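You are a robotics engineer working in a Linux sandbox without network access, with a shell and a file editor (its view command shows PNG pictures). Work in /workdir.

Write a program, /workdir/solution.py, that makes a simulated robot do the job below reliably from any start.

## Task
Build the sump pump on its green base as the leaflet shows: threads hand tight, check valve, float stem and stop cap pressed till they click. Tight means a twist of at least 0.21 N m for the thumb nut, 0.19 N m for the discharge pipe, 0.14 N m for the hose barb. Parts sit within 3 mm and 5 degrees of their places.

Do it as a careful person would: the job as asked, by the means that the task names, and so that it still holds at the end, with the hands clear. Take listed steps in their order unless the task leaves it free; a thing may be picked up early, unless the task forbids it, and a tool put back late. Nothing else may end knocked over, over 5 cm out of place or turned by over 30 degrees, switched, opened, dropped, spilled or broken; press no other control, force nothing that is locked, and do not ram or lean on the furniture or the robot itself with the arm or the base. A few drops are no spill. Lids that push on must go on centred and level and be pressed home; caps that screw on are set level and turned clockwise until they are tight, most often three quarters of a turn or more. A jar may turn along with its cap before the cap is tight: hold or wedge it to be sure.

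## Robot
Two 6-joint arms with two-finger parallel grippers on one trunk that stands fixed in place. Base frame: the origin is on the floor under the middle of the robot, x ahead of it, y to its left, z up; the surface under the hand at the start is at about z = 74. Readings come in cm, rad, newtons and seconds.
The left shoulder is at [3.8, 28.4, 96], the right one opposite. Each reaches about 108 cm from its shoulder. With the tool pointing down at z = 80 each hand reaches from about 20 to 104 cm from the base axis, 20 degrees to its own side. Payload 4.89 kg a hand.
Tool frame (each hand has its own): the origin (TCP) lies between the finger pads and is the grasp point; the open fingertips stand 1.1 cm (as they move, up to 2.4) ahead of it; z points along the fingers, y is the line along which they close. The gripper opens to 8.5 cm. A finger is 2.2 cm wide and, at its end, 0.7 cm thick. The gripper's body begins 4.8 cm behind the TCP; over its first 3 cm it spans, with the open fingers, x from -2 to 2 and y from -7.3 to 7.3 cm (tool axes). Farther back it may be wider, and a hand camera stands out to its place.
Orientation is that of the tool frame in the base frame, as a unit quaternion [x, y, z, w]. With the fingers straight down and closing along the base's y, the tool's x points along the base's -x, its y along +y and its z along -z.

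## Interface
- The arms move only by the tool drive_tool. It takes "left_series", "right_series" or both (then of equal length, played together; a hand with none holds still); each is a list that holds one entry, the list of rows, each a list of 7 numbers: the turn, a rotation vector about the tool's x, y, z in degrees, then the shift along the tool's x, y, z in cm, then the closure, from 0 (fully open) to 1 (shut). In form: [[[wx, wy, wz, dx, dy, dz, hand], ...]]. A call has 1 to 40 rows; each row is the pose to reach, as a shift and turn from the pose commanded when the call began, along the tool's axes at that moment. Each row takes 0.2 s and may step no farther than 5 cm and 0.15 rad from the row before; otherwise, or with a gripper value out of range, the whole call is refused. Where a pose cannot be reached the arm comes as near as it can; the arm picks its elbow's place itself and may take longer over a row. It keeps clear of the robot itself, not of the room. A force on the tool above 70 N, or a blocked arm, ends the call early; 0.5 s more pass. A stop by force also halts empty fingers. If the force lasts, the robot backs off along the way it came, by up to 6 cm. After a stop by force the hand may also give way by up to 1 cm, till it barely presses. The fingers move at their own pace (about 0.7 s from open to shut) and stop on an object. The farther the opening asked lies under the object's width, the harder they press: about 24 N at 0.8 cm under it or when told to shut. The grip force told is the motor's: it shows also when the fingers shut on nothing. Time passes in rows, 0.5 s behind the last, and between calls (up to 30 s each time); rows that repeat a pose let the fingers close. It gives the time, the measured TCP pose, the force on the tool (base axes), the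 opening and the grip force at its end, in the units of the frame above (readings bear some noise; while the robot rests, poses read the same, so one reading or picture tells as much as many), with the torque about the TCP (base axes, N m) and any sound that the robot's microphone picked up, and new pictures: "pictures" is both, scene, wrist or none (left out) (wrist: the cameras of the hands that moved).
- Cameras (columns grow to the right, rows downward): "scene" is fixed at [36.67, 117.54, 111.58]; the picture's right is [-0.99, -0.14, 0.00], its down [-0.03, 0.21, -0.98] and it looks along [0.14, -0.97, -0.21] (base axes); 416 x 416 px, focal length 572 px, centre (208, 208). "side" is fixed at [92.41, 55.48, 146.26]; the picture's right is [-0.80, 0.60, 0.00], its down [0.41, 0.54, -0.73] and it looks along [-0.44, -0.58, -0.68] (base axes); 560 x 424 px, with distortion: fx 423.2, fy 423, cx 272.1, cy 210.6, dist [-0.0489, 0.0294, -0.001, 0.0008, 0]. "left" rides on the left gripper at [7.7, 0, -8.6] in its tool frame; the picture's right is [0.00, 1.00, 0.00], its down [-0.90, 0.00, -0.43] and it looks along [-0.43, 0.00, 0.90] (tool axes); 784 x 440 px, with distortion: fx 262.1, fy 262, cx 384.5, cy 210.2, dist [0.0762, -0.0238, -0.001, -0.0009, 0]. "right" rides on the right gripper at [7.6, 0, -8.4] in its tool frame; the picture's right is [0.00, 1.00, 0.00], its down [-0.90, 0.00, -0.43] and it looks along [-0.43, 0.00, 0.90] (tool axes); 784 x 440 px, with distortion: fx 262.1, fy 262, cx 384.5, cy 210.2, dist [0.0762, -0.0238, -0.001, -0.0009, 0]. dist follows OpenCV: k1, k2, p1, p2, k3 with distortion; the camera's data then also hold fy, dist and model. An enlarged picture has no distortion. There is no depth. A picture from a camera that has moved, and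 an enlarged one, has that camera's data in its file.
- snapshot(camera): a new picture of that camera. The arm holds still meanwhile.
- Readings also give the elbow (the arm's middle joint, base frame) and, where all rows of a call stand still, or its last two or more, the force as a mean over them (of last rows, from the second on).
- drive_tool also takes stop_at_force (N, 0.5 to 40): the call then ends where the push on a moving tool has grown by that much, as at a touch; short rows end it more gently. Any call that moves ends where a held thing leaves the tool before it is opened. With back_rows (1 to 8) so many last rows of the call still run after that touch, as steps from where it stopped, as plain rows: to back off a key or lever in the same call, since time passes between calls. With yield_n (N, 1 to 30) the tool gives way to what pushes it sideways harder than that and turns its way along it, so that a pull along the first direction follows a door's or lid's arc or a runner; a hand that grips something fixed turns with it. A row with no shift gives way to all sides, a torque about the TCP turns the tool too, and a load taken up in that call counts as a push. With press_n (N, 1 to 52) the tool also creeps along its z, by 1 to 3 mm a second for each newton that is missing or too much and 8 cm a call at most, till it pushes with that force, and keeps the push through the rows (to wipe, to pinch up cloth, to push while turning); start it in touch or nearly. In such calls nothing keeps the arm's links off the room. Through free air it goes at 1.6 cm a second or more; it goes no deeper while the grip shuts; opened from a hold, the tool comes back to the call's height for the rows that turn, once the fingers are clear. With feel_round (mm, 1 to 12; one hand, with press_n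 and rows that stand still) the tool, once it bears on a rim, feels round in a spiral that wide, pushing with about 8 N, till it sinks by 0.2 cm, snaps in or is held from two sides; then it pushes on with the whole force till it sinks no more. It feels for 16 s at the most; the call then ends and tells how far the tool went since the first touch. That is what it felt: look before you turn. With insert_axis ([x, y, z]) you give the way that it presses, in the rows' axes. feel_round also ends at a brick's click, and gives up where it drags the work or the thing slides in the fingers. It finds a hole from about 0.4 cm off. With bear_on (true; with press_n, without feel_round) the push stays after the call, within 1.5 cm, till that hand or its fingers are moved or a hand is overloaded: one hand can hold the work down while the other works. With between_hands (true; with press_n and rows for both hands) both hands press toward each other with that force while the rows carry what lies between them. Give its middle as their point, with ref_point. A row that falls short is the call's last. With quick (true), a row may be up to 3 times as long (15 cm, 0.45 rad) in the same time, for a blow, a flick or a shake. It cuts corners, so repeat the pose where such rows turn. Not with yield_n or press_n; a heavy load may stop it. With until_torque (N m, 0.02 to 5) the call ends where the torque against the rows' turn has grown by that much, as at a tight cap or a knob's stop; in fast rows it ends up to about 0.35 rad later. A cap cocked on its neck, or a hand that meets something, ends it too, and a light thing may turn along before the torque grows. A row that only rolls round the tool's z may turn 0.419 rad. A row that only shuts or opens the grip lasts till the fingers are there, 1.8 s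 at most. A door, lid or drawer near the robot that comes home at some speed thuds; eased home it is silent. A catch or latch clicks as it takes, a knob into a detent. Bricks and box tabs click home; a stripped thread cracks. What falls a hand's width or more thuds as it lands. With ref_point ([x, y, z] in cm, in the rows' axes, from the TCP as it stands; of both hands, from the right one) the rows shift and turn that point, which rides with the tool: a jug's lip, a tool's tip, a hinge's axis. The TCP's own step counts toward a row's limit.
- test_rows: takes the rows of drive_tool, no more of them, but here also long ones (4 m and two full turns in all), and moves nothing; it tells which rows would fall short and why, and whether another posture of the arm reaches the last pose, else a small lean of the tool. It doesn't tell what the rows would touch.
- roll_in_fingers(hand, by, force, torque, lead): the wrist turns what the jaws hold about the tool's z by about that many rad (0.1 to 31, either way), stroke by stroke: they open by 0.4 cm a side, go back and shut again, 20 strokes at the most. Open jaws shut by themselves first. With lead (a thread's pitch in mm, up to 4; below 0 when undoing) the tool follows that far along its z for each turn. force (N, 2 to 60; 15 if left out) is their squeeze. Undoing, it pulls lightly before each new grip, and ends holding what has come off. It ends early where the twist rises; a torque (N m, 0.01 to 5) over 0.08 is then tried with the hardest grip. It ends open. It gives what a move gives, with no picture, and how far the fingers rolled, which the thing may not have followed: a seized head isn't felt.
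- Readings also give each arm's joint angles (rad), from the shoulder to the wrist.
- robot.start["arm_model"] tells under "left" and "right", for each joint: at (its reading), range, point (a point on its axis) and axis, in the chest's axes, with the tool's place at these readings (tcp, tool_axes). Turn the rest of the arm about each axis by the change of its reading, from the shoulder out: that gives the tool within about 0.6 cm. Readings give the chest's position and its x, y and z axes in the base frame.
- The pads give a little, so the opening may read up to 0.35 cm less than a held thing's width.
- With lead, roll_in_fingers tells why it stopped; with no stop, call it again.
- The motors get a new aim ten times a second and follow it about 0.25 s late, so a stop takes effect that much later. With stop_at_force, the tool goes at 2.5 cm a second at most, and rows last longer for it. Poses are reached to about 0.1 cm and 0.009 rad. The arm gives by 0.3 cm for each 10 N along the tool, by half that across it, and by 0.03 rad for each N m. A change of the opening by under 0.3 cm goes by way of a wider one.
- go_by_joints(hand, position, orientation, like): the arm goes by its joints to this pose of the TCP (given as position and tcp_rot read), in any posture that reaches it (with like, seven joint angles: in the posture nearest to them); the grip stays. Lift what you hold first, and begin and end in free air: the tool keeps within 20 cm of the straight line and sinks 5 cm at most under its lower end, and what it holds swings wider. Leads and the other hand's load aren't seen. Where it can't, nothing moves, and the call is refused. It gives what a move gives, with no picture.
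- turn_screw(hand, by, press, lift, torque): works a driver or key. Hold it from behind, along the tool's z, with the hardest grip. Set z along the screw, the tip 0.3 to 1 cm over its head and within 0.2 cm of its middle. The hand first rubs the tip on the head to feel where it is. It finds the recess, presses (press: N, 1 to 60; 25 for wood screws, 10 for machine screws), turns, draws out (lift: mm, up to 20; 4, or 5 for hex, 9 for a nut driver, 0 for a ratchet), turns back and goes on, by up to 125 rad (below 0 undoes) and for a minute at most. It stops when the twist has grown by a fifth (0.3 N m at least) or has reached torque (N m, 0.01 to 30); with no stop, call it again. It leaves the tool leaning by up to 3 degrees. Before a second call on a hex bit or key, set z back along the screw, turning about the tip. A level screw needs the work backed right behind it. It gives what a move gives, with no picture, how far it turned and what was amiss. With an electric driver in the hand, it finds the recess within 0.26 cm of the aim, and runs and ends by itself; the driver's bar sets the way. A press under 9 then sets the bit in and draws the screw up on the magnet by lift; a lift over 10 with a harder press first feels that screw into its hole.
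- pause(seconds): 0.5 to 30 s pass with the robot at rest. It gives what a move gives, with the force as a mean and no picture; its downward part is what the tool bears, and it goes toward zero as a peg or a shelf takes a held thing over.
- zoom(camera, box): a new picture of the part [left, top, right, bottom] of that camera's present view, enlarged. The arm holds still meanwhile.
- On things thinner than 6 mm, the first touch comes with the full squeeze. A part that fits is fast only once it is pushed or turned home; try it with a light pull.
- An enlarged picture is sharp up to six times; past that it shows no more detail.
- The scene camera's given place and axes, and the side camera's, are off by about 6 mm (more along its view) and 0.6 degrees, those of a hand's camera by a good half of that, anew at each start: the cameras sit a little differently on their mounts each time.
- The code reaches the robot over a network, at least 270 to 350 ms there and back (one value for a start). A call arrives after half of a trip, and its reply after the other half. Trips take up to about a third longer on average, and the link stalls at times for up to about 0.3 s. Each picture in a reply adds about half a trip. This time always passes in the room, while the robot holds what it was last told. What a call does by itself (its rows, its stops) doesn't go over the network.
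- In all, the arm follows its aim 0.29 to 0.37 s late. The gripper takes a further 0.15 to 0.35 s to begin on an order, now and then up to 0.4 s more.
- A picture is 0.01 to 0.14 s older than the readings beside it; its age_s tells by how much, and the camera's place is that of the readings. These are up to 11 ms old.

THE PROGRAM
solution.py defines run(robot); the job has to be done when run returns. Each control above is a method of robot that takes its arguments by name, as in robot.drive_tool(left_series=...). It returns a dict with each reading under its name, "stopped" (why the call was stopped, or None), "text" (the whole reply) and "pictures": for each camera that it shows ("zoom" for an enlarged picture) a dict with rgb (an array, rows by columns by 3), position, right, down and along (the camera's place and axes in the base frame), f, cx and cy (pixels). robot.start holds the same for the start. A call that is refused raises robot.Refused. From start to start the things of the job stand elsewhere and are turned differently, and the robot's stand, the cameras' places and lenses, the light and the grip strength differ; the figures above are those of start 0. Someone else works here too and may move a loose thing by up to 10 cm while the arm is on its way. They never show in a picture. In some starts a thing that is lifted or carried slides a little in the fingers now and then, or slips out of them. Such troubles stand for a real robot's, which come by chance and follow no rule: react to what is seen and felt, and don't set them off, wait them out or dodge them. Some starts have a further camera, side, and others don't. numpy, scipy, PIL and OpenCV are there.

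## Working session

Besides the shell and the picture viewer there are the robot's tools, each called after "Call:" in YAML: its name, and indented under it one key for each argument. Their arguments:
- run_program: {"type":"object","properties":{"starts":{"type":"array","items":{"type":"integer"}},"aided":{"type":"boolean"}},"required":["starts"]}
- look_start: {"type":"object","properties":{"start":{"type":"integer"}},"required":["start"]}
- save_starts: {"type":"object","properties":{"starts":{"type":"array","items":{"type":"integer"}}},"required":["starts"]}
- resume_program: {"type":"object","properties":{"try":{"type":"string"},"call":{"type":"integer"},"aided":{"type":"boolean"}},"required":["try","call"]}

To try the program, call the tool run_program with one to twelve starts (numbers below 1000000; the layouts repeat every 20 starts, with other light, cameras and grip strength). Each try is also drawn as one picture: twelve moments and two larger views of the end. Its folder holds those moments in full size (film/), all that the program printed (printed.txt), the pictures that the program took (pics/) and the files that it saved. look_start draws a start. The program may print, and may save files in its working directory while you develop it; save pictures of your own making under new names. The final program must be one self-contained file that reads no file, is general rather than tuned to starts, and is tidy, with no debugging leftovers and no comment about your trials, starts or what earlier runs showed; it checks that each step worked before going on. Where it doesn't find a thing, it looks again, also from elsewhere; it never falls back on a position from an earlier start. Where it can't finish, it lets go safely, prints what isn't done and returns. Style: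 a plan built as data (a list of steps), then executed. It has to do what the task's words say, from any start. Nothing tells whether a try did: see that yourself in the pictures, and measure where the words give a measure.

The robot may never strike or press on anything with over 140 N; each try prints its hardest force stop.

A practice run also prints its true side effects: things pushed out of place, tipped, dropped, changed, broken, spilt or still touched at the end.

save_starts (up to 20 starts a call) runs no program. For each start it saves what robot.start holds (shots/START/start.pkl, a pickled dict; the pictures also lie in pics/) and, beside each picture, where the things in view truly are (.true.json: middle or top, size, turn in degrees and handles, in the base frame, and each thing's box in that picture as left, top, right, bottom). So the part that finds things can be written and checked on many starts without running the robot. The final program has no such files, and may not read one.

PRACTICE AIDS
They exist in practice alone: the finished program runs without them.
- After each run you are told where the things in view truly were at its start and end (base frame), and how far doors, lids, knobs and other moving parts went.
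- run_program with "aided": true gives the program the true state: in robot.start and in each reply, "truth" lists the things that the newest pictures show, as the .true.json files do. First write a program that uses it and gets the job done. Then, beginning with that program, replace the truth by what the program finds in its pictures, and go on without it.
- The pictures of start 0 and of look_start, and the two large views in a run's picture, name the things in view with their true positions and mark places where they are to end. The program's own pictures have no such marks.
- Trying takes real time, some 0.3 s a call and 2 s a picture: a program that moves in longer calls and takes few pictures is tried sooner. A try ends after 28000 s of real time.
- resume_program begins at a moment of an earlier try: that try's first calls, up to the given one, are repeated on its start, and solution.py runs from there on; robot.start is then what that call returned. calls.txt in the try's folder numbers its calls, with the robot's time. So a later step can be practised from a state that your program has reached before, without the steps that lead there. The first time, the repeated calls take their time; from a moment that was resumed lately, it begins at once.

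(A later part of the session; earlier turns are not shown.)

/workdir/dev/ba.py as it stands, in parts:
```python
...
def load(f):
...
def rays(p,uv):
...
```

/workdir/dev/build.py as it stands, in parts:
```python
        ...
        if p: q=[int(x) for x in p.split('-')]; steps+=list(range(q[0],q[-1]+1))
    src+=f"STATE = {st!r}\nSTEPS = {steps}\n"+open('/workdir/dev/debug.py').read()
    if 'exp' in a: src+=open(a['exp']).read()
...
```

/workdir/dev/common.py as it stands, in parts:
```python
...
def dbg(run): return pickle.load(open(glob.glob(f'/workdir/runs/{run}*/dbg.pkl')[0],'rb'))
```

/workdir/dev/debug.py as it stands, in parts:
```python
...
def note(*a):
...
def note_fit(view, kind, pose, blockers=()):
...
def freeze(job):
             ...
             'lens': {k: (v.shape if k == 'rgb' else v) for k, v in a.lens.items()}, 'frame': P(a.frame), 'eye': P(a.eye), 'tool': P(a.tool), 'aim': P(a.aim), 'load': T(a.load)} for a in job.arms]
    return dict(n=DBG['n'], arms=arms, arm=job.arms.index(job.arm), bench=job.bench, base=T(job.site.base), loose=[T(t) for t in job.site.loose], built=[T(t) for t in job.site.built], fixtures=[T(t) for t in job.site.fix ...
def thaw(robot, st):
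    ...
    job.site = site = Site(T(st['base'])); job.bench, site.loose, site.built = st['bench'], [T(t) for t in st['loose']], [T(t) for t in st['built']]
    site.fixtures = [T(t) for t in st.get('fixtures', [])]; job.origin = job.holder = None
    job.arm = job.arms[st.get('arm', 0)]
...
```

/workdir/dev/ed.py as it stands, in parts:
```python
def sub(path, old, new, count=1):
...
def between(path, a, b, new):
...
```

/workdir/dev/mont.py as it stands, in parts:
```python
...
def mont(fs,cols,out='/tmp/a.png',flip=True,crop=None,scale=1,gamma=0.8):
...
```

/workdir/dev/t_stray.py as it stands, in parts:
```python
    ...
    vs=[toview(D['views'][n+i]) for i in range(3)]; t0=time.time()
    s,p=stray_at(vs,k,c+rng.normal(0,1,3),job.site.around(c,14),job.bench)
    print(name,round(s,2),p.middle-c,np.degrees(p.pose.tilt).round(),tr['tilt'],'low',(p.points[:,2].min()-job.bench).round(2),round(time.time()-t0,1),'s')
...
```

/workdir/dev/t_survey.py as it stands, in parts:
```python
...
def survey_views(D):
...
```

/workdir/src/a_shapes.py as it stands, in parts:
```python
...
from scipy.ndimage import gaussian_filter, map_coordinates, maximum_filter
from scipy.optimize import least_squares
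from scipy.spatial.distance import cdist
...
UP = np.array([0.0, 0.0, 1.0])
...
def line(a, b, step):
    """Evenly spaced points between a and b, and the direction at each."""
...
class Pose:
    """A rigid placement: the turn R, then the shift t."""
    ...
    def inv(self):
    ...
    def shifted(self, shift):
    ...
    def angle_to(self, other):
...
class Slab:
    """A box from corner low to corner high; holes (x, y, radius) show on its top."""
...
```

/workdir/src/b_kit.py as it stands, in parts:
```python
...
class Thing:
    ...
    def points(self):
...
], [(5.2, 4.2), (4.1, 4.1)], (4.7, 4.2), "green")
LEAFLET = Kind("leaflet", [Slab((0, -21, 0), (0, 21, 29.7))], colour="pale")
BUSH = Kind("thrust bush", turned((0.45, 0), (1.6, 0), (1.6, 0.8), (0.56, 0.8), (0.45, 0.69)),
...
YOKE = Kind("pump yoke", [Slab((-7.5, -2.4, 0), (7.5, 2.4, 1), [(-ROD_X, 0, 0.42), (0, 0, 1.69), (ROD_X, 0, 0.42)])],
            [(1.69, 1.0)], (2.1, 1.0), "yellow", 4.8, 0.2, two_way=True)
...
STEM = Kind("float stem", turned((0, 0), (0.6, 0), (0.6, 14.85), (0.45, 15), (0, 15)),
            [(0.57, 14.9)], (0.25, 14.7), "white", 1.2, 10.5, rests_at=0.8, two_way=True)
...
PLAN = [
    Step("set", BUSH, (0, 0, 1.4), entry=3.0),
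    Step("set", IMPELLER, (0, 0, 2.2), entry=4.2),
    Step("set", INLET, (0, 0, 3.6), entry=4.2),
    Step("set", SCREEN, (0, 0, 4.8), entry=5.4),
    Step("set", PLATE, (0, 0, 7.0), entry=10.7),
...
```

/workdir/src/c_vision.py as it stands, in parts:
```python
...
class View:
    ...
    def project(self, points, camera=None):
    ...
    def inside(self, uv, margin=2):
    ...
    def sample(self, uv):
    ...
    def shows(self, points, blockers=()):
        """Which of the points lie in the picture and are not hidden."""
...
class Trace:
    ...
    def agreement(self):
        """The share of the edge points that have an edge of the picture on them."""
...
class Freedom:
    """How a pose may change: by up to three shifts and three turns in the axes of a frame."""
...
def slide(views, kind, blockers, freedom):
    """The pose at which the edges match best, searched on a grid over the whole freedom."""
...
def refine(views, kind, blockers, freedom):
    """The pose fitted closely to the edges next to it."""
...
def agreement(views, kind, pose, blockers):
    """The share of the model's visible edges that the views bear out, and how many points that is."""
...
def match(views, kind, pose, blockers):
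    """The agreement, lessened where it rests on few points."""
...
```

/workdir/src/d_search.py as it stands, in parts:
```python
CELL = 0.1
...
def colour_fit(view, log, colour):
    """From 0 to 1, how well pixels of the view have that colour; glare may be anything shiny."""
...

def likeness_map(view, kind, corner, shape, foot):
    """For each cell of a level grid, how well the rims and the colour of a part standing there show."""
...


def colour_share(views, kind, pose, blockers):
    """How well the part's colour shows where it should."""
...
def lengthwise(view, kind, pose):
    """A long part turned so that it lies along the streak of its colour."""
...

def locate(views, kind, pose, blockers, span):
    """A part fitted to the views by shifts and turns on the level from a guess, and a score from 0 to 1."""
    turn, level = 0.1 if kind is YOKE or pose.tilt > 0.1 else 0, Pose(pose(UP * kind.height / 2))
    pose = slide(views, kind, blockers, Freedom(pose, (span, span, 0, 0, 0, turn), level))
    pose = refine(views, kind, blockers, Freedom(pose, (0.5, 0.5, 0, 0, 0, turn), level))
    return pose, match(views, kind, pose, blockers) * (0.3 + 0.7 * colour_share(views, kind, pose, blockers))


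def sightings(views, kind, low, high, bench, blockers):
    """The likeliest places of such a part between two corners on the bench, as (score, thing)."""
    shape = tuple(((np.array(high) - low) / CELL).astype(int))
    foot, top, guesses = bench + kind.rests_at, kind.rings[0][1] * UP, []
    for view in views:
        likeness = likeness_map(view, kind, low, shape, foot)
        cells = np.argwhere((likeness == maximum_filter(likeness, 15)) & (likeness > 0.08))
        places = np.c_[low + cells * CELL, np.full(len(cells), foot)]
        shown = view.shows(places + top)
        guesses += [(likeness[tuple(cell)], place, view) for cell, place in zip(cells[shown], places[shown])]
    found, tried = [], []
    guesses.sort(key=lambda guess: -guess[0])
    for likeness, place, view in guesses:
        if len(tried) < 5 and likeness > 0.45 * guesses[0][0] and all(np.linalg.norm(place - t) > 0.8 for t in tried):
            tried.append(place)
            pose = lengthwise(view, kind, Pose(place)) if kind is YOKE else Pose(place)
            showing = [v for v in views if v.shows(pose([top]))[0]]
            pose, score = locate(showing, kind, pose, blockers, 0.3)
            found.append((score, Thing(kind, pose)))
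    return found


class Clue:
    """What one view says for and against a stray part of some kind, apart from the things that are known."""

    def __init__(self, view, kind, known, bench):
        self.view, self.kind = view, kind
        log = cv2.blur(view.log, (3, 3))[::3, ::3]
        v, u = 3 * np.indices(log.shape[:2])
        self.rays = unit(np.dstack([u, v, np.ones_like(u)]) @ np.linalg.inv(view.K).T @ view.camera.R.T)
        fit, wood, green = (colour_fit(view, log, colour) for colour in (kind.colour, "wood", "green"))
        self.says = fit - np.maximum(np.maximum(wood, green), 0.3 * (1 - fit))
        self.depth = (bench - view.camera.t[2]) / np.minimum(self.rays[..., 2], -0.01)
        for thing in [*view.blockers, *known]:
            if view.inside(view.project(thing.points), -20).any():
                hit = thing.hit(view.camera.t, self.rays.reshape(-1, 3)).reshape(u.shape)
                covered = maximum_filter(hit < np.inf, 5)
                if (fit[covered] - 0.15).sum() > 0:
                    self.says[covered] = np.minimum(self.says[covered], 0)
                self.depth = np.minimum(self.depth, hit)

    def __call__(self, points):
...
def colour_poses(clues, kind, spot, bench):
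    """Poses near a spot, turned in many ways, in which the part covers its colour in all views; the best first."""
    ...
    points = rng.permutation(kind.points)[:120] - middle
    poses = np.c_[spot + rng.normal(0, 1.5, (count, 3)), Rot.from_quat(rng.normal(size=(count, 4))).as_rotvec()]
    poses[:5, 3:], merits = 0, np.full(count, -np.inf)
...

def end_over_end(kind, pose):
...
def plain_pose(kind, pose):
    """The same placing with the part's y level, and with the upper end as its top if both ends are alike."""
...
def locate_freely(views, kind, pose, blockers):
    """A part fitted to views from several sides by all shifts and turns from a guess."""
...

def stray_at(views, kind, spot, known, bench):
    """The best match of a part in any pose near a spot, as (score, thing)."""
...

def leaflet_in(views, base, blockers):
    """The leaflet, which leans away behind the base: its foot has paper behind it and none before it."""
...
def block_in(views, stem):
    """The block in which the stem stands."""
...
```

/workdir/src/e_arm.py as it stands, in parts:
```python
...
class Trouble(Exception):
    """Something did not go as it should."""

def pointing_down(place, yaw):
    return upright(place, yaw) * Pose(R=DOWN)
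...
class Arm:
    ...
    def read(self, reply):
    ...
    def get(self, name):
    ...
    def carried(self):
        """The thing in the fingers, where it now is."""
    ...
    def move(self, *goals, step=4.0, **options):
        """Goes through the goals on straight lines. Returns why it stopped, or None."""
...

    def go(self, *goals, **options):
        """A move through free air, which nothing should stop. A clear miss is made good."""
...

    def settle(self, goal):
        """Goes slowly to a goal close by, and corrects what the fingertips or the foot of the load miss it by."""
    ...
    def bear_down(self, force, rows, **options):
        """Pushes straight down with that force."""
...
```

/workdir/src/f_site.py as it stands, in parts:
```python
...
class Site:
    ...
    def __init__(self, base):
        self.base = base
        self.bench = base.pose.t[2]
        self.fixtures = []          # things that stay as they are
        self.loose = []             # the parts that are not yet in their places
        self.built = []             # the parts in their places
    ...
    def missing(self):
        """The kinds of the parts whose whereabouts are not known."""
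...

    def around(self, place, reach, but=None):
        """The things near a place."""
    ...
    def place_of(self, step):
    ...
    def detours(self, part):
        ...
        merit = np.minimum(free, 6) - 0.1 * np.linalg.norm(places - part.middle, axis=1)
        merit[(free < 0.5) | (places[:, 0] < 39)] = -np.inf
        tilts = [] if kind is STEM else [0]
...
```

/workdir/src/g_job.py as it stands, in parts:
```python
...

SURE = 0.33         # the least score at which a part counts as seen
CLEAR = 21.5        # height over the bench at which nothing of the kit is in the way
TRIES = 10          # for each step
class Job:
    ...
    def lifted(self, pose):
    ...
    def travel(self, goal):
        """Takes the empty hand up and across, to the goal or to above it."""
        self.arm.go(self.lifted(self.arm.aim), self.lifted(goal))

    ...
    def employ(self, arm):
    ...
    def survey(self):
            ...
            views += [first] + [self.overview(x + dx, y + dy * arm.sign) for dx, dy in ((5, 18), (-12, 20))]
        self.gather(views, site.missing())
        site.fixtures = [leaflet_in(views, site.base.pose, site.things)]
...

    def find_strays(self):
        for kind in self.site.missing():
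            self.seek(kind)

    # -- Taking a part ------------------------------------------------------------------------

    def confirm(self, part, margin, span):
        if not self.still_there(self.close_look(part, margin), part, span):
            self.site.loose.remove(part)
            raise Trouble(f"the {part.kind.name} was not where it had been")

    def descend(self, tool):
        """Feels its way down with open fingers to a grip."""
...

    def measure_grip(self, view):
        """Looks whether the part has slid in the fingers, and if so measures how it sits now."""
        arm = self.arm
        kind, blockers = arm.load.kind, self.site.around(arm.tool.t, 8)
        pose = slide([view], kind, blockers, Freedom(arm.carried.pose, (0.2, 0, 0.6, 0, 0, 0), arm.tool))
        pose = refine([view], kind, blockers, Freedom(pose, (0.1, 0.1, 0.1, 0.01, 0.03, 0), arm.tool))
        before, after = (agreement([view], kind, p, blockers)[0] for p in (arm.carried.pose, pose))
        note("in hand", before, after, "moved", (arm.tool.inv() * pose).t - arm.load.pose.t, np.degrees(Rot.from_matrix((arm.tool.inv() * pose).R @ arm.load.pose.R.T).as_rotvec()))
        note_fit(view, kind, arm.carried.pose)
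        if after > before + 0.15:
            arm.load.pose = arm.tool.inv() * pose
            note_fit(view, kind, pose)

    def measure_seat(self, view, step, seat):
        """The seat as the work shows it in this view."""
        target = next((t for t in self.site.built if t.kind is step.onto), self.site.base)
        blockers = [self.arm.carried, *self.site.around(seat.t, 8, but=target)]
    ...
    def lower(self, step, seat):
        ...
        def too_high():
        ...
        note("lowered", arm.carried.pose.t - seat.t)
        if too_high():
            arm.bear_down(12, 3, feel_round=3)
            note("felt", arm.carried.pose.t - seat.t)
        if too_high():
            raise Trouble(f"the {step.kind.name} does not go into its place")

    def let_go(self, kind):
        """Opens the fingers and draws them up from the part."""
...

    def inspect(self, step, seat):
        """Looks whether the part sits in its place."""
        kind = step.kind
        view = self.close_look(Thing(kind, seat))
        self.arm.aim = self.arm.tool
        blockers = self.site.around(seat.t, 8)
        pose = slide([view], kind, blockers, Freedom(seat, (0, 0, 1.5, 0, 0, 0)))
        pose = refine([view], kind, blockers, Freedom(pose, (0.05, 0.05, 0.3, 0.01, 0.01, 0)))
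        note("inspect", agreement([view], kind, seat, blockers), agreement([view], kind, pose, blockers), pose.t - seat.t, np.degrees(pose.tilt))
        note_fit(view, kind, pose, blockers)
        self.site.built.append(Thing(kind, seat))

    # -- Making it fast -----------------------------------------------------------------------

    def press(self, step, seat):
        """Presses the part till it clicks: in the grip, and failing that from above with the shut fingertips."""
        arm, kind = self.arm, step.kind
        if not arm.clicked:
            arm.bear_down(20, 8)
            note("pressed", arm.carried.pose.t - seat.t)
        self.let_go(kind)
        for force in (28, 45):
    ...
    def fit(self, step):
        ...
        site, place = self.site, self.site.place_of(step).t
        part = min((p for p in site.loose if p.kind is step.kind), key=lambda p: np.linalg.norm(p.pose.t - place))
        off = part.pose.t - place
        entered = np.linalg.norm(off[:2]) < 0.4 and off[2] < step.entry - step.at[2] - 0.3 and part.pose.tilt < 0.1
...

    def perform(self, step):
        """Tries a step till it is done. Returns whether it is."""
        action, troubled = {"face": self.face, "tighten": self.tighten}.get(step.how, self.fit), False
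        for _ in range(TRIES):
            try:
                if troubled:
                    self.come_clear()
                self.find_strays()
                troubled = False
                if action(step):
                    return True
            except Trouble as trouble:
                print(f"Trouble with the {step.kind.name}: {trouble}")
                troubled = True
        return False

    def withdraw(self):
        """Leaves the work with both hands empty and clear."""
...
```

View /tmp/a.png

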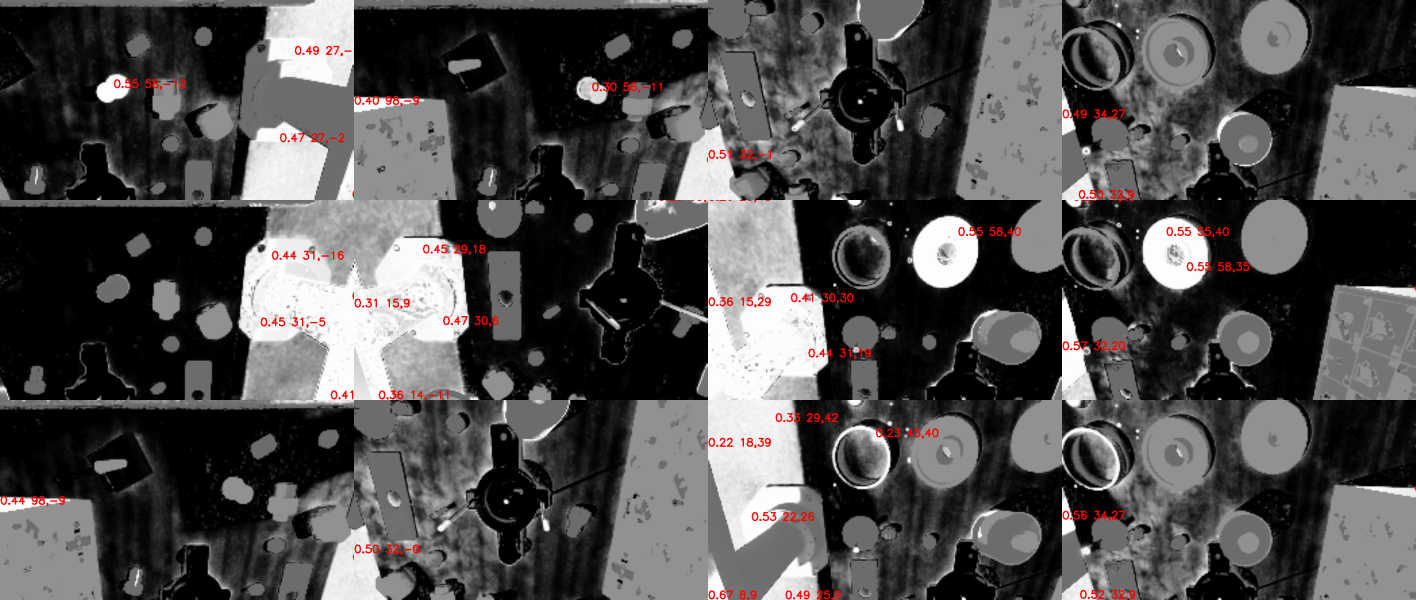

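```bash
cd /workdir; cat > /tmp/t.py <<'E'
exec(open('/workdir/dev/t_survey.py').read().split("if __name")[0])
ims=[]
for r in ('018_start0','018_start21','019_start22','019_start28','021_start25','021_start27'):
    D=dbg(r); st=D['states'][min(D['states'])]; base=Pose(*st['base'][1]); vs=survey_views(D)
    g=np.mgrid[-45:45:0.25,-60:60:0.25,0:1][...,0].transpose(1,2,0); P=base(g); acc=np.zeros(g.shape); n=np.zeros(g.shape[:2])
    for v in vs:
        uv=v.project(P); m=v.shows(P.reshape(-1,3)).reshape(n.shape); acc+=m[...,None]*(np.exp(v.sample(uv))-15); n+=m
    im=(acc/np.maximum(n,1)[...,None]).clip(0,255).astype(np.uint8)[...,::-1].copy()
    for x in (-30,-25,25): cv2.line(im,(0,(x+45)*4),(480,(x+45)*4),(0,0,255))
    for y in (-40,-35,40): cv2.line(im,((y+60)*4,0),((y+60)*4,360),(0,0,255))
    ims.append(im[::-1,::-1].copy()); print(r,base.t,np.degrees(base.yaw).round(1))
mont(ims,3,flip=False,scale=1)
E
python3 /tmp/t.py
```

```text
018_start0 [67.42  0.59 73.82] 0.4
018_start21 [62.62 -4.49 73.99] -0.1
019_start22 [57.43  5.39 73.95] -0.1
019_start28 [57.57  0.41 73.99] 0.1
021_start25 [57.59  5.41 73.91] 0.1
021_start27 [62.54 10.37 73.93] 0.2
```

View /tmp/a.png

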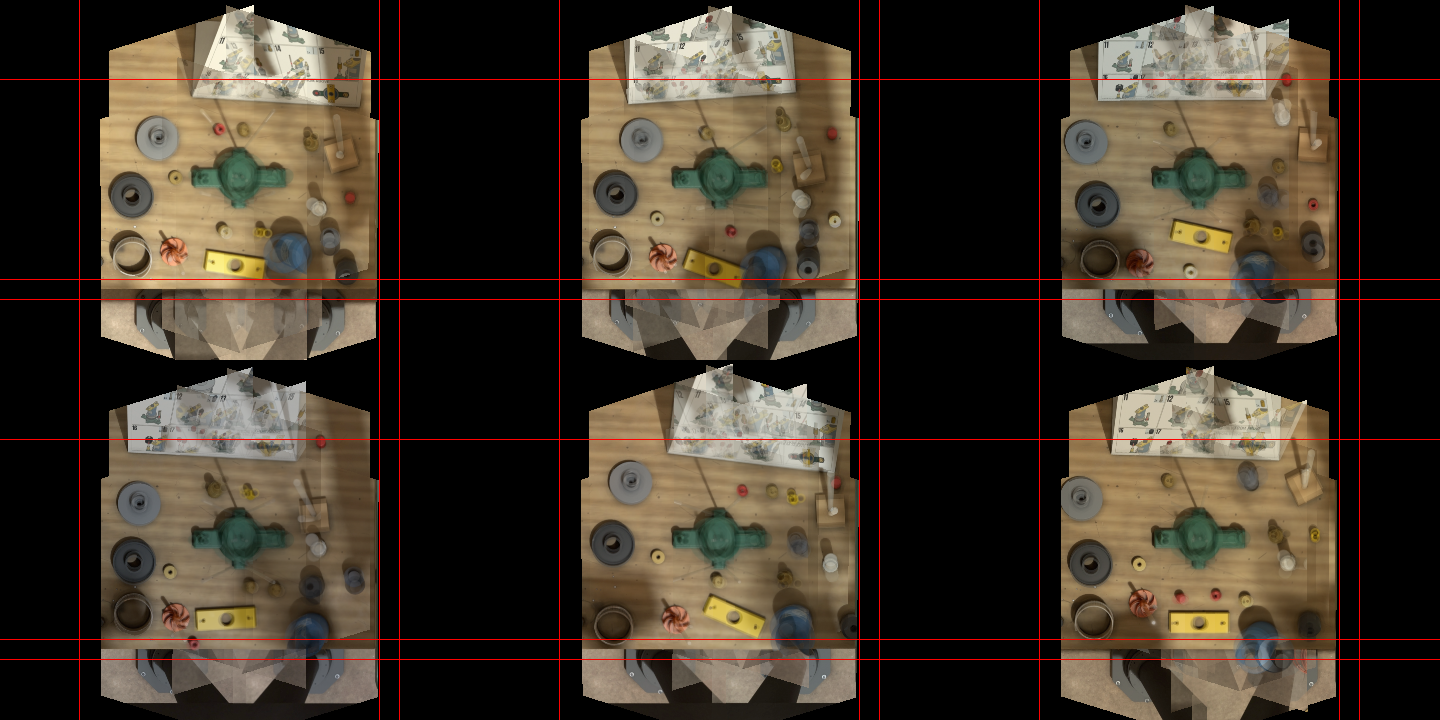

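```bash
cd /workdir; grep -v "^\[" runs/020_start31/printed.txt | grep -v "err" | head -50 | cut -c1-200; python3 dev/log.py 021_start40 0 0 v | head -32 | cut -c1-210;  grep -h "in hand" runs/021_start40/printed.txt runs/021_start25/printed.txt | awk '{print}' | cut -c1-90 | pr -2 -t -w 180
```

```text
inlet plate MISSED 3.82
seal plate DROP the left arm was stopped: stopped in row 11 (left hand): the held thing left the tool; the None dt 3.0 hand moved [-4.35 -9.66 21.41] grip 43.4
  heard None
  from [66.7  21.1  75.35] to {'name': 'seal plate', 'centre': [65.8, 20.8, 75.4], 'size': [10.4, 10.4, 2.7], 'yaw': -177.0, 'tilt': 0, 'foot_top_z': [74.0, 76.7]}
thumb nut DROP the left arm was stopped: stopped in row 15 (left hand): the held thing left the tool; the thud dt 9.4 hand moved [ 0.49  0.82 21.69] grip 44.2
  heard None
  from [ 44.8  -12.6   74.75] to {'name': 'thumb nut', 'centre': [46.8, -7.9, 74.7], 'size': [3.0, 3.0, 1.5], 'yaw': -178.0, 'tilt': 0, 'foot_top_z': [74.0, 75.5]}
float DROP the right arm was stopped: stopped in row 7 (right hand): the held thing left the tool; th thud dt 2.2 hand moved [ 0.01 -0.09 16.97] grip 40.6
  heard None
  from [ 34.1 -24.5  76.5] to {'name': 'float', 'centre': [15.8, -13.1, 7.1], 'size': [5.4, 5.4, 5.0], 'yaw': -112.0, 'tilt': 180, 'foot_top_z': [4.6, 9.6]}
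grip 40.6
== step 0 thrust bush after call 35, real 207
 choose left 1.13 set (0.0, 0.0, 1.4) 0 take 60.0 leave 45.0 slants 0.0 0.0 slack 25.9 18.3 room 2.5 1.74
[36] t=107.8 drive r 15 p=[44.69 -52.03 110.04] F=[0.1 -1.9 0.0] M=[-0.02 0.01 -0.01] gap=8.53/0.0 (30.6s)
[37] t=112.2 drive l 14 p=[67.83 16.43 96.11] F=[-0.1 0.1 0.2] M=[-0.02 -0.03 0.02] gap=4.49/0.0 (5.4s)
[38] zoom v14 (1.7s)
 look thrust bush 0.73 [-0.03 0.01 0. ]
[39] t=115.3 drive l 8 p=[67.58 16.15 79.17] F=[-1.1 0.5 -0.2] M=[0.01 -0.02 -0.01] gap=4.49/0.0 (3.8s)
[40] t=116.6 drive l 2 p=[67.79 16.38 79.61] F=[-0.6 -0.5 -0.3] M=[0.02 0.0 0.0] gap=4.49/0.1 (2.1s)
[41] zoom v15 (1.6s)
 look thrust bush 0.88 [0.05 0.04 0. ]
[42] t=119.7 drive l 8 {stop_at_force: 5} p=[68.06 16.48 76.8] F=[-1.2 0.1 1.2] M=[0.0 0.0 0.05] gap=4.49/0.0 (2.5s)
[43] t=121.1 drive l 2 {stop_at_force: 5} p=[67.89 16.49 76.66] F=[1.1 -0.1 -0.1] M=[-0.02 0.02 -0.01] gap=4.49/0.0 (1.4s)
[44] t=123.0 drive l 2 p=[67.88 16.5 76.59] F=[-0.03 -0.04 -0.08] M=[0.01 0.0 -0.04] gap=3.07/38.6 (3.1s)
[45] zoom v16 (2.0s)
 look thrust bush 0.85 [ 0.1 -0.06 0. ]
 held [ 0.07 -0.08 0.08]
[46] t=127.0 drive l 18 p=[67.91 8.44 89.23] F=[-0.2 0.6 -1.3] M=[-0.1 0.03 -0.02] gap=2.04/0.0 STOP row 13 : the held thing left the tool (5.8s)
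Trouble with the thrust bush: the thrust bush slipped out of the fingers
[47] t=128.8 drive l 2 p=[67.8 8.36 89.3] F=[0.0 -0.13 -0.07] M=[-0.01 0.04 -0.02] gap=2.84/0.0 (1.7s)
[48] t=130.9 drive l 6 p=[67.86 8.24 97.94] F=[-0.5 -0.9 -0.1] M=[0.01 0.0 0.01] gap=2.84/0.0 (2.4s)
[49] t=137.0 drive l 22 p=[67.75 7.99 110.1] F=[-0.8 1.0 0.8] M=[-0.02 -0.01 0.01] gap=8.47/0.0 (7.2s)
[50] zoom v17 (1.7s)
 found thrust bush 0.5 [67.3 13.71 73.99]
 choose left 1.9 set (0.0, 0.0, 1.4) 0 take -90.0 leave -45.0 slants 0.0 0.0 slack 25.3 18.3 room 1.49 1.74
[51] t=141.8 drive l 6 p=[67.09 13.85 96.51] F=[0.4 -0.7 -0.2] M=[0.02 -0.01 -0.03] gap=4.45/0.0 (5.5s)
[52] zoom v18 (1.9s)
 look thrust bush 0.58 [-0.02 -0.2 0. ]
[53] t=144.9 drive l 8 p=[67.29 13.44 79.5] F=[-0.2 -1.0 -0.8] M=[0.03 -0.01 -0.01] gap=4.45/0.1 (4.0s)
[54] zoom v19 (1.5s)
 look thrust bush 0.2 [ 0.24 -0.27 0. ]
Trouble with the thrust bush: the thrust bush was not where it had been
[55] t=147.2 drive l 2 p=[67.29 13.45 79.51] F=[-0.01 0.07 0.01] M=[0.03 0.01 -0.02] gap=5.31/0.1 (2.7s)
    in hand 0.93 0.94 moved [-0.05 -0.01  0.08] [-0.17	0.51  0.  ]			      in hand 0.32 0.93 moved [-0.04 -0.    0.5 ] [-0.	  0.96 -0.  ]
    in hand 0.8 0.88 moved [-0.05 -0.	 0.07] [-0.03 -1.77  0.	 ]			      in hand 0.83 0.89 moved [-0.01  0.   -0.	] [-0.05 -2.97 -0.  ]
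    in hand 0.42 0.66 moved [0.11 0.01 0.03] [-0.05  0.48 -0.  ]			      in hand 0.62 0.69 moved [ 0.07 -0.02 -0.07] [-0.09  0.46	0.  ]
    in hand 0.71 0.75 moved [ 0.05  0.01 -0.15] [-0.27 -0.66 -0.  ]			      in hand 0.35 0.77 moved [ 0.14 -0.   -0.26] [-0.39 -0.51 -0.  ]
    in hand 0.68 0.73 moved [-0.01 -0.	 -0.05] [ 0.02 -0.57  0.  ]			      in hand 0.68 0.75 moved [-0.01  0.   -0.04] [ 0.1	 -0.43	0.  ]
    in hand 0.73 0.73 moved [-0.    0.	 -0.06] [-0.04 -0.4  -0.  ]			      in hand 0.73 0.77 moved [ 0.    0.   -0.04] [-0.07 -0.13	0.  ]
    in hand 0.52 0.66 moved [-0.03 -0.	  0.05] [ 0.23 -0.27 -0.  ]			      in hand 0.64 0.65 moved [-0.04 -0.02  0.02] [ 0.42 -0.36	0.  ]
    in hand 0.53 0.75 moved [ 0.01  0.06 -0.02] [-0.44 -0.13 -0.  ]			      in hand 0.75 0.81 moved [-0.01  0.02 -0.03] [-0.19 -0.4  -0.  ]
    in hand 0.65 0.77 moved [ 0.03 -0.02 -0.06] [ 0.12	0.04 -0.  ]			      in hand 0.57 0.77 moved [ 0.05 -0.03 -0.08] [ 0.31  0.26 -0.  ]
    in hand 0.7 0.74 moved [ 0.03 -0.01 -0.06] [-0.06 -0.02  0.	 ]			      in hand 0.78 0.78 moved [0. 0. 0.] [-0.05 -0.05  0.  ]
    in hand 0.67 0.83 moved [-0.11  0.	  0.07] [ 0.  -3.9 -0. ]			      in hand 0.58 0.76 moved [-0.15  0.    0.28] [0.11 3.07 0.	 ]
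    in hand 0.75 0.75 moved [-0.01 -0.01  0.03] [ 0.05	0.1  -0.  ]			      in hand 0.67 0.76 moved [-0.02 -0.03 -0.06] [ 0.15 -0.24 -0.  ]
    in hand 0.66 0.71 moved [ 0.07 -0.	 -0.07] [-0.02	0.36  0.  ]			      in hand 0.69 0.73 moved [-0.04 -0.01 -0.09] [ 0.08 -0.47 -0.  ]
    in hand 0.65 0.73 moved [ 0.04  0.01 -0.08] [-0.1	0.06 -0.  ]			      in hand 0.84 0.88 moved [ 0.02  0.01 -0.04] [0.02 0.38 0.	 ]
    in hand 0.85 0.87 moved [ 0.01 -0.01 -0.05] [-0.07	0.25 -0.  ]			      in hand 0.81 0.81 moved [-0.11 -0.02  0.14] [ 0.81 -0.15	0.  ]
    in hand 0.67 0.71 moved [-0.27 -0.03  0.3 ] [ 0.12 -1.04  0.  ]			      in hand 0.61 0.74 moved [-0.18 -0.02  0.21] [-0.1	 -0.06 -0.  ]
    in hand 0.75 0.75 moved [-0.02  0.02  0.03] [-0.35	0.38  0.  ]			      in hand 0.62 0.77 moved [-0.2  -0.02  0.22] [-0.	 -0.66	0.  ]
    in hand 0.63 0.74 moved [-0.16  0.	  0.17] [-0.03 -0.36 -0.  ]			      in hand 0.62 0.71 moved [ 0.05  0.02 -0.1 ] [-0.39  0.01	0.  ]
    in hand 0.42 0.61 moved [ 0.1   0.02 -0.18] [-0.52 -0.04 -0.  ]			      in hand 0.83 0.89 moved [ 0.02  0.01 -0.06] [-0.09 -0.19	0.  ]
    in hand 0.79 0.83 moved [ 0.02 -0.	 -0.07] [ 0.   -0.32 -0.  ]			      in hand 0.77 0.83 moved [ 0.01  0.01 -0.06] [ 0.04 -0.65 -0.  ]
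    in hand 0.65 0.79 moved [ 0.04  0.	 -0.05] [-0.33 -0.09 -0.  ]			      in hand 0.63 0.72 moved [-0.17  0.03 -0.04] [-0.25  0.08	0.  ]
    in hand 0.73 0.83 moved [ 0.07 -0.01 -0.59] [-0.01	0.4  -0.  ]			      in hand 0.7 0.88 moved [-0.14 -0.02  0.24] [0.14 0.85 0.	]
    in hand 0.72 0.83 moved [-0.16 -0.	  0.26] [-0.07	0.93  0.  ]			      in hand 0.74 0.9 moved [ 0.08 -0.	  -0.07] [-0.	 0.21  0.  ]
    in hand 0.82 0.89 moved [ 0.05 -0.01 -0.06] [0.14 0.12 0.  ]			      in hand 0.8 0.79 moved [-0.03 -0.01  0.09] [-0.04	 0.49  0.  ]
    in hand 0.75 0.78 moved [ 0.03 -0.01 -0.03] [-0.01	0.28  0.  ]
```

```bash
cd /workdir; python3 - <<'E'
exec(open('dev/ed.py').read())
sub('a_shapes.py','from scipy.optimize import least_squares','from scipy.optimize import least_squares, linear_sum_assignment')
sub('b_kit.py','Slab((0, -21, 0), (0, 21, 29.7))','Slab((0, -22, 0), (0, 22, 30))')
# --- search
between('d_search.py','def locate(views','def sightings','''def locate(views, kind, pose, blockers, span):
    """A part fitted to the views from a guess, by shifts and turns on the level."""
    turn, level = 0.1 if kind is YOKE or pose.tilt > 0.1 else 0, Pose(pose(UP * kind.height / 2))
    pose = slide(views, kind, blockers, Freedom(pose, (span, span, 0, 0, 0, turn), level))
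    return refine(views, kind, blockers, Freedom(pose, (0.5, 0.5, 0, 0, 0, turn), level))


def likeness(views, kind, pose, blockers):
    """From 0 to 1, how well edges and colour speak for a part at that pose."""
    return match(views, kind, pose, blockers) * (0.3 + 0.7 * colour_share(views, kind, pose, blockers))


''')
between('d_search.py','def sightings','class Clue','''def sightings(views, kind, low, high, bench, blockers):
    """The likeliest places of such a part standing between two corners on the bench, as (score, thing)."""
    shape = tuple(((np.array(high) - low) / CELL).astype(int))
    foot, top, guesses = bench + kind.rests_at, kind.rings[0][1] * UP, []
    for view in views:
        rims = rim_map(view, kind, low, shape, foot)
        cells = np.argwhere((rims == maximum_filter(rims, 15)) & (rims > 0.08))
        places = np.c_[low + cells * CELL, np.full(len(cells), foot)]
        shown = view.shows(places + top)
        guesses += [(rims[tuple(cell)], place, view) for cell, place in zip(cells[shown], places[shown])]
    found, tried = [], []
    guesses.sort(key=lambda guess: -guess[0])
    for strength, place, view in guesses:
        if len(tried) < 5 and strength > 0.45 * guesses[0][0] and all(np.linalg.norm(place - t) > 0.8 for t in tried):
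            tried.append(place)
            pose = lengthwise(view, kind, Pose(place)) if kind is YOKE else Pose(place)
            showing = [v for v in views if v.shows(pose([top]))[0]]
            pose = locate(showing, kind, pose, blockers, 0.3)
            found.append((likeness(showing, kind, pose, blockers), Thing(kind, pose)))
    return found


def best_set(kinds, found):
    """Of the sightings, at most one for each of the kinds and each place, so that their scores add up highest."""
    places = np.array([part.pose.t[:2] for _, part in found]).reshape(-1, 2)
    table = {}
    for (score, part), near in sorted(zip(found, cdist(places, places) < 2.2), key=lambda pair: pair[0][0]):
        table[part.kind, np.argmax(near)] = score, part
    scores = [[table.get((kind, place), (0,))[0] for place in range(len(found))] for kind in kinds]
    pairs = [(kinds[row], place) for row, place in zip(*linear_sum_assignment(scores, maximize=True))]
    return [table[pair] for pair in pairs if pair in table]


''')
sub('d_search.py','def likeness_map(','def rim_map(')
sub('d_search.py','''    def __init__(self, view, kind, known, bench):
        self.view, self.kind = view, kind''','''    def __init__(self, view, kind, site):
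        self.view, self.kind = view, kind''')
sub('d_search.py','''        self.depth = (bench - view.camera.t[2]) / np.minimum(self.rays[..., 2], -0.01)
        for thing in [*view.blockers, *known]:
            if view.inside(view.project(thing.points), -20).any():
                hit = thing.hit(view.camera.t, self.rays.reshape(-1, 3)).reshape(u.shape)
                covered = maximum_filter(hit < np.inf, 5)
                if (fit[covered] - 0.15).sum() > 0:
                    self.says[covered] = np.minimum(self.says[covered], 0)
                self.depth = np.minimum(self.depth, hit)
''','''        self.depth = (site.bench - view.camera.t[2]) / np.minimum(self.rays[..., 2], -0.01)
        blank = view.camera.t[0] + self.rays[..., 0] * self.depth < site.edge + 0.5
        for thing in [*view.blockers, *site.things]:
            if view.inside(view.project(thing.points), -20).any():
                hit = thing.hit(view.camera.t, self.rays.reshape(-1, 3)).reshape(u.shape)
                covered = maximum_filter(hit < np.inf, 5)
                blank |= covered & ((fit[covered] - 0.15).sum() > 0)
                self.depth = np.minimum(self.depth, hit)
        self.says[blank] = np.minimum(self.says[blank], 0)
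''')
sub('d_search.py','''    poses = np.c_[spot + rng.normal(0, 1.5, (count, 3)), Rot''','''    poses = np.c_[spot + rng.normal(0, 1 + 0.3 * kind.radius, (count, 3)), Rot''')
between('d_search.py','def stray_at(','def leaflet_in','''def stray_at(views, kind, spot, site):
    """The best match of a part in any pose near a spot, as (score, thing)."""
    clues, known, axes, best = [Clue(view, kind, site) for view in views], site.around(spot, 16), [], (0, None)
    standing = sorted(sightings(views, kind, spot[:2] - 7, spot[:2] + 7, site.bench, known), key=lambda f: -f[0])
    hints = [part.pose for _, part in standing[:1]] + [site.place_of(s) for s in PLAN if s.kind is kind and s.entry]
    hints = [pose for pose in hints if np.linalg.norm((pose.t - spot)[:2]) < 8]
    for guess in hints + colour_poses(clues, kind, spot, site.bench):
        if guess not in hints:
            if any(abs(guess.R[:, 2] @ axis) > 0.95 for axis in axes):
                continue
            axes.append(guess.R[:, 2])
        for pose in [guess] if kind.two_way else [guess, end_over_end(kind, guess)]:
            part = Thing(kind, plain_pose(kind, locate_freely(views, kind, pose, known)))
            colour = np.mean([clue(part.points) for clue in clues])
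            score = match(views, kind, part.pose, known) * min(0.65 + colour, 1) * site.is_new(part)
            note("stray", score, match(views, kind, part.pose, known), colour, np.degrees(part.pose.tilt))
            best = max(best, (score, part), key=lambda pair: pair[0])
        if axes and best[0] > 0.58 or len(axes) > (20 if colour > 0 else 2):
            break
    return best


def bench_edge(views, base):
    """The x at which the wood of the bench begins, in front of the base."""
    grid = base(np.mgrid[-45:-12:0.5, -25:25:1, 0:1].reshape(3, -1).T)
    wood = sum(view.shows(grid) * (colour_fit(view, view.sample(view.project(grid)[None])[0], "wood") - 0.5)
               for view in views)
    return grid[np.argmin(np.cumsum(wood)), 0]


''')
# --- site
sub('f_site.py','''        self.bench = base.pose.t[2]
''','''        self.bench = base.pose.t[2]
        self.edge = 0.0             # the x at which the bench begins
''')
sub('f_site.py','''    def around(self''','''    def is_new(self, part):
        """Whether this is something other than the parts that are known."""
        return all(np.linalg.norm(part.middle - t.middle) > 0.9 for t in self.built + self.loose)

    def around(self''')
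sub('f_site.py','(places[:, 0] < 39)]','(places[:, 0] < max(self.edge + 6, 39))]')
# --- arm
between('e_arm.py','    def go(self','    def settle','''    def go(self, *goals, within=1.5, **options):
        """A move through free air, which nothing should stop. A clear miss is made good."""
        for _ in range(2):
            stopped = self.move(*goals, **options)
            if stopped:
                raise Trouble(f"the {self.side} arm was stopped: {stopped}")
            miss = np.linalg.norm(self.tool.t - self.aim.t)
            if miss < 0.45 and self.tool.angle_to(self.aim) < 0.02:
                break
            self.aim, goals = self.tool, goals[-1:]
        if miss > within:
            raise Trouble(f"the {self.side} arm does not get where it should")

''')
# --- job
sub('g_job.py','self.arm.go(self.lifted(self.arm.aim), self.lifted(goal))','self.arm.go(self.lifted(self.arm.aim), self.lifted(goal), within=np.inf)')
between('g_job.py','        self.gather(views, site.missing())','    def descend','''        site.edge = bench_edge(views, site.base.pose)
        low, high = np.array([site.edge - 2, y - 44]), (x + 32, y + 38)
        kinds = site.missing()
        found = [f for kind in dict.fromkeys(kinds) for f in sightings(views, kind, low, high, self.bench, [site.base])]
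        for score, part in sorted(best_set(kinds, [f for f in found if f[0] > SURE]), key=lambda f: -f[0]):
            others = np.vstack([t.hoops for t in site.things])
            if (np.linalg.norm(others[:, :2] - part.pose.t[:2], axis=1) > others[:, 3] + 0.5).all():
                note("found", part.kind.name, round(score, 2), part.pose.t, site.edge - x)
                site.add(part, views)
        site.fixtures.append(leaflet_in(views, site.base.pose, site.things))

    def still_there(self, view, part, span):
        """Measures a loose part anew, and tells whether it is where it was."""
        blockers = self.site.around(part.middle, 8, but=part)
        pose = locate([view], part.kind, part.pose, blockers, span)
        seen = likeness([view], part.kind, pose, blockers) > SURE or match([view], part.kind, pose, blockers) > 0.55
        note("look", part.kind.name, likeness([view], part.kind, pose, blockers), match([view], part.kind, pose, blockers), pose.t - part.pose.t)
        note_fit(view, part.kind, pose)
        if seen:
            part.pose = pose
        return seen

    def mistaken(self, view, part):
        """Whether a standing part, seen from close by, looks more like another one of its colour."""
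        site, blockers = self.site, self.site.around(part.middle, 8, but=part)
        rivals = {t.kind for t in site.loose if t.kind.colour == part.kind.colour} - {part.kind}
        if not rivals or part.pose.tilt > 0.1 or abs(part.pose.t[2] - self.bench) > 0.2:
            return False
        best = max(match([view], kind, locate([view], kind, part.pose, blockers, 0.4), blockers) for kind in rivals)
        note("rival", best)
        return best > match([view], part.kind, part.pose, blockers) + 0.1

    def examine(self, kind, spot):
        """Looks at a spot from three sides for a stray part. Returns whether it is there."""
        size = max(kind.radius, kind.height / 2)
        views = list(self.looks_round(spot, 14, 12 + 2 * size))
        score, part = stray_at(views, kind, spot, self.site)
        note("examined", kind.name, spot, score, part and (part.middle - (0, 0, self.bench)), part and np.degrees(part.pose.tilt))
        if score > FOUND:
            note_fit(views[0], kind, part.pose); note_fit(views[1], kind, part.pose); note_fit(views[2], kind, part.pose)
            self.site.add(part, views)
        return score > FOUND

    def seek(self, kind):
        """Looks for a part that is not known: first under the hand, then all over the bench."""
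        site, start, tried = self.site, self.arm.tool.t, []
        x, y = site.base.pose.t[:2]
        posts = sorted(product((x - 18, x + 4), y + np.array([-27, -9, 9, 27])), key=lambda p: np.hypot(*(p - start[:2])))
        for px, py in [np.clip(start[:2], (x - 18, y - 30), (x + 8, y + 30)), *posts]:
            if py * self.arm.sign < -12:
                self.employ(self.other)
            view = self.overview(px, py)
            for part in list(site.loose):
                shown = view.shows(part.points, site.around(part.middle, 15, but=part)).mean()
                if shown > 0.7 and not self.still_there(view, part, 0.5):
                    site.loose.remove(part)
            standing = sightings([view], kind, np.array([px - 25, py - 20]), (px + 25, py + 20), self.bench, site.things)
            spots = Clue(view, kind, site).spots() + [(s, part.middle) for s, part in standing if site.is_new(part)]
            note("spots", [(round(float(s), 2), p.round().tolist()) for s, p in sorted(spots, key=lambda f: -f[0])[:4]])
            for strength, spot in sorted(spots, key=lambda f: -f[0])[:3]:
                if strength > 0.2 and spot[0] < x + 32 and all(np.linalg.norm(spot - t) > 4 for t in tried):
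                    tried.append(spot)
                    if self.examine(kind, spot):
                        return

    def find_strays(self):
        """Seeks each part whose whereabouts are not known, also those that turn out to be gone meanwhile."""
        sought = Counter()
        while kinds := Counter(self.site.missing()) - sought:
            kind = next(iter(kinds))
            count = len(self.site.loose)
            if not self.seek(kind):
                sought[kind] += 1

    # -- Taking a part ------------------------------------------------------------------------

    def confirm(self, part, margin, span):
        """Measures a part before the fingers close in on it."""
        view = self.close_look(part, margin)
        if not self.still_there(view, part, span):
            self.site.loose.remove(part)
            raise Trouble(f"the {part.kind.name} was not where it had been")
        if margin < 5 and self.mistaken(view, part):
            self.site.loose = [t for t in self.site.loose if t.kind.colour != part.kind.colour]
            raise Trouble(f"something else was taken for the {part.kind.name}")

''')
sub('g_job.py','''                    if self.examine(kind, spot):
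                        return

''','''                    if self.examine(kind, spot):
                        return True
        return False

''')
between('g_job.py','    def find_strays','    # -- Taking a part','''    def find_strays(self):
        """Seeks each part whose whereabouts are not known, also those that turn out to be gone meanwhile."""
        lost = []
        for _ in PLAN:
            kind = next((kind for kind in self.site.missing() if kind not in lost), None)
            if kind and not self.seek(kind):
                lost.append(kind)

''')
sub('g_job.py','''SURE = 0.33         # the least score at which a part counts as seen
''','''SURE = 0.33         # the least score at which a part counts as seen where it is expected
FOUND = 0.44        # the same, where it may lie in any way
''')
sub('f_site.py','''    def is_new(self''','''    def add(self, part, views):
        """Takes note of a loose part that the views show, and of the block if it is the stem that stands in it."""
        lift = part.points[:, 2].min() - self.bench - (part.kind.rests_at if part.pose.tilt < 0.1 else 0)
        part.pose = part.pose.shifted(-UP * lift * (abs(lift) < 0.3))
        self.loose.append(part)
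        if part.kind is STEM and part.pose.tilt < 0.1 and abs(lift) < 0.3:
            self.fixtures.append(block_in(views, part))

    def is_new(self''')
between('g_job.py','    def measure_grip','    def measure_seat','''    def measure_grip(self, view):
        """Looks whether the part has slid or swung in the fingers, and if so measures how it sits now."""
        arm = self.arm
        kind, blockers, poses = arm.load.kind, self.site.around(arm.tool.t, 8), [arm.carried.pose]
        shares = [agreement([view], kind, poses[0], blockers)[0] + 0.15]
        swing = min(0.3, 1.2 / kind.height)
        for spans, doubt in (((0.08, 0, 1.0, 0, 0, 0), 0), ((0.7, 0, 1.2, 0, swing, 0), 0.1)):
            if max(shares) < 0.65 or not doubt:
                pose = slide([view], kind, blockers, Freedom(poses[0], spans, arm.tool))
                poses.append(refine([view], kind, blockers, Freedom(pose, (0.06, 0.1, 0.1, 0.01, 0.03, 0), arm.tool)))
                shares.append(agreement([view], kind, poses[-1], blockers)[0] - doubt)
        note("in hand", np.array(shares), "moved", *[np.r_[(arm.tool.inv() * pose).t - arm.load.pose.t, np.degrees(Rot.from_matrix((arm.tool.inv() * pose).R @ arm.load.pose.R.T).as_rotvec())[1]] for pose in poses[1:]])
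        note_fit(view, kind, poses[np.argmax(shares)])
        arm.load.pose = arm.tool.inv() * poses[np.argmax(shares)]

''')
sub('g_job.py','''        if too_high():
            arm.bear_down(12, 3, feel_round=3)
            note("felt", arm.carried.pose.t - seat.t)
        if too_high():
            raise''','''        if too_high():
            arm.bear_down(12, 3, feel_round=3)
            note("felt", arm.carried.pose.t - seat.t)
        if too_high():
            self.measure_grip(self.close_look(arm.carried))
        if too_high():
            raise''')
between('g_job.py','    def inspect','    # -- Making it fast','''    def inspect(self, step, seat):
        """Looks whether the part sits in its place; in doubt, from three sides."""
        def in_place():
            off = pose.t - seat.t
            note("inspect", match(views, kind, pose, blockers), off, np.degrees(pose.tilt))
            return match(views, kind, pose, blockers) > 0.5 and np.hypot(*off[:2]) < 0.35 and abs(off[2]) < 0.38

        kind, blockers = step.kind, self.site.around(seat.t, 8)
        views = [self.close_look(Thing(kind, seat))]
        self.arm.aim = self.arm.tool
        pose = slide(views, kind, blockers, Freedom(seat, (0, 0, 1.5, 0, 0, 0)))
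        pose = refine(views, kind, blockers, Freedom(pose, (0.05, 0.05, 0.3, 0.01, 0.01, 0)))
        note_fit(views[0], kind, pose, blockers)
        if not in_place():
            views = list(self.looks_round(Thing(kind, seat).middle, 14, 2 * kind.radius + 0.6 * kind.height + 4))
            pose = locate_freely(views, kind, seat, blockers)
            if not in_place() or pose.tilt > 0.08:
                raise Trouble(f"the {kind.name} does not sit in its place")
        self.site.built.append(Thing(kind, seat))

''')
sub('g_job.py','''        part = min((p for p in site.loose if p.kind is step.kind), key=lambda p: np.linalg.norm(p.pose.t - place))
''','''        parts = [part for part in site.loose if part.kind is step.kind]
        if not parts:
            raise Lost(f"the {step.kind.name} is not to be seen")
        part = min(parts, key=lambda p: np.linalg.norm(p.pose.t - place) + 50 * p.pose.tilt)
''')
sub('e_arm.py','''def pointing_down''','''class Lost(Trouble):
    """A search all over the bench has not brought the part to light."""


def pointing_down''')
between('g_job.py','    def perform','    def withdraw','''    def perform(self, step):
        """Tries a step till it is done. Returns whether it is."""
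        action, troubled, tries = {"face": self.face, "tighten": self.tighten}.get(step.how, self.fit), False, 0
        while tries < TRIES:
            try:
                if troubled:
                    self.come_clear()
                self.find_strays()
                troubled, tries = False, tries + 1
                if action(step):
                    return True
            except Trouble as trouble:
                print(f"Trouble with the {step.kind.name}: {trouble}")
                troubled, tries = True, tries + troubled + 4 * isinstance(trouble, Lost)
        return False

''')
E
python3 - <<'E'
import re
s=open('/workdir/dev/debug.py').read()
s=s.replace("fixtures=[T(t) for t in job.site.fixtures[:2]])","edge=job.site.edge, fixtures=[T(t) for t in job.site.fixtures if t.kind.name != 'hand'])")
s=s.replace("job.origin = job.holder = None","job.origin = job.holder = None; site.edge = st.get('edge', site.base.pose.t[0] - 27.5)")
open('/workdir/dev/debug.py','w').write(s)
s=open('/workdir/dev/t_stray.py').read().replace("job.site.around(c,14),job.bench)","job.site)")
open('/workdir/dev/t_stray.py','w').write(s)
E
python3 dev/t_stray.py | grep -v stray; cat > /tmp/t.py <<'E'
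exec(open('/workdir/dev/t_survey.py').read().split("if __name")[0])
for r in ('018_start0','018_start21','019_start22','019_start28','021_start25','021_start27'):
    D=dbg(r); st=D['states'][min(D['states'])]; base=Pose(*st['base'][1]); vs=survey_views(D)
    print(bench_edge(vs,base)-base.t[0])
E
python3 /tmp/t.py
```

```text
pump motor 0.76 [-0.07 -0.02 -0.04] 12.0 12 low -0.02 21.5 s
check valve 0.55 [ 0.15 -0.2  -0.06] 90.0 90 low 0.01 21.1 s
hose barb 0.72 [ 0.07 -0.06 -0.05] 102.0 102 low -0.03 4.2 s
float 0.8 [ 0.05 -0.14 -0.08] 90.0 90 low -0.13 8.6 s
float spacer 0.73 [ 0.1  -0.15 -0.18] 90.0 90 low -0.09 2.8 s
thumb nut 0.71 [-0.01 -0.09 -0.02] 90.0 90 low -0.02 3.2 s
shaft seal 0.67 [ 0.25 -0.29 -0.14] 0.0 180 low -0.07 1.8 s
thrust bush 0.7 [ 0.1  -0.12 -0.08] 90.0 90 low -0.01 2.6 s
-28.15410920518468
-18.516226158392676
-27.505586559287586
-26.98865985362714
-27.462241571024887
-26.971236645931064
```

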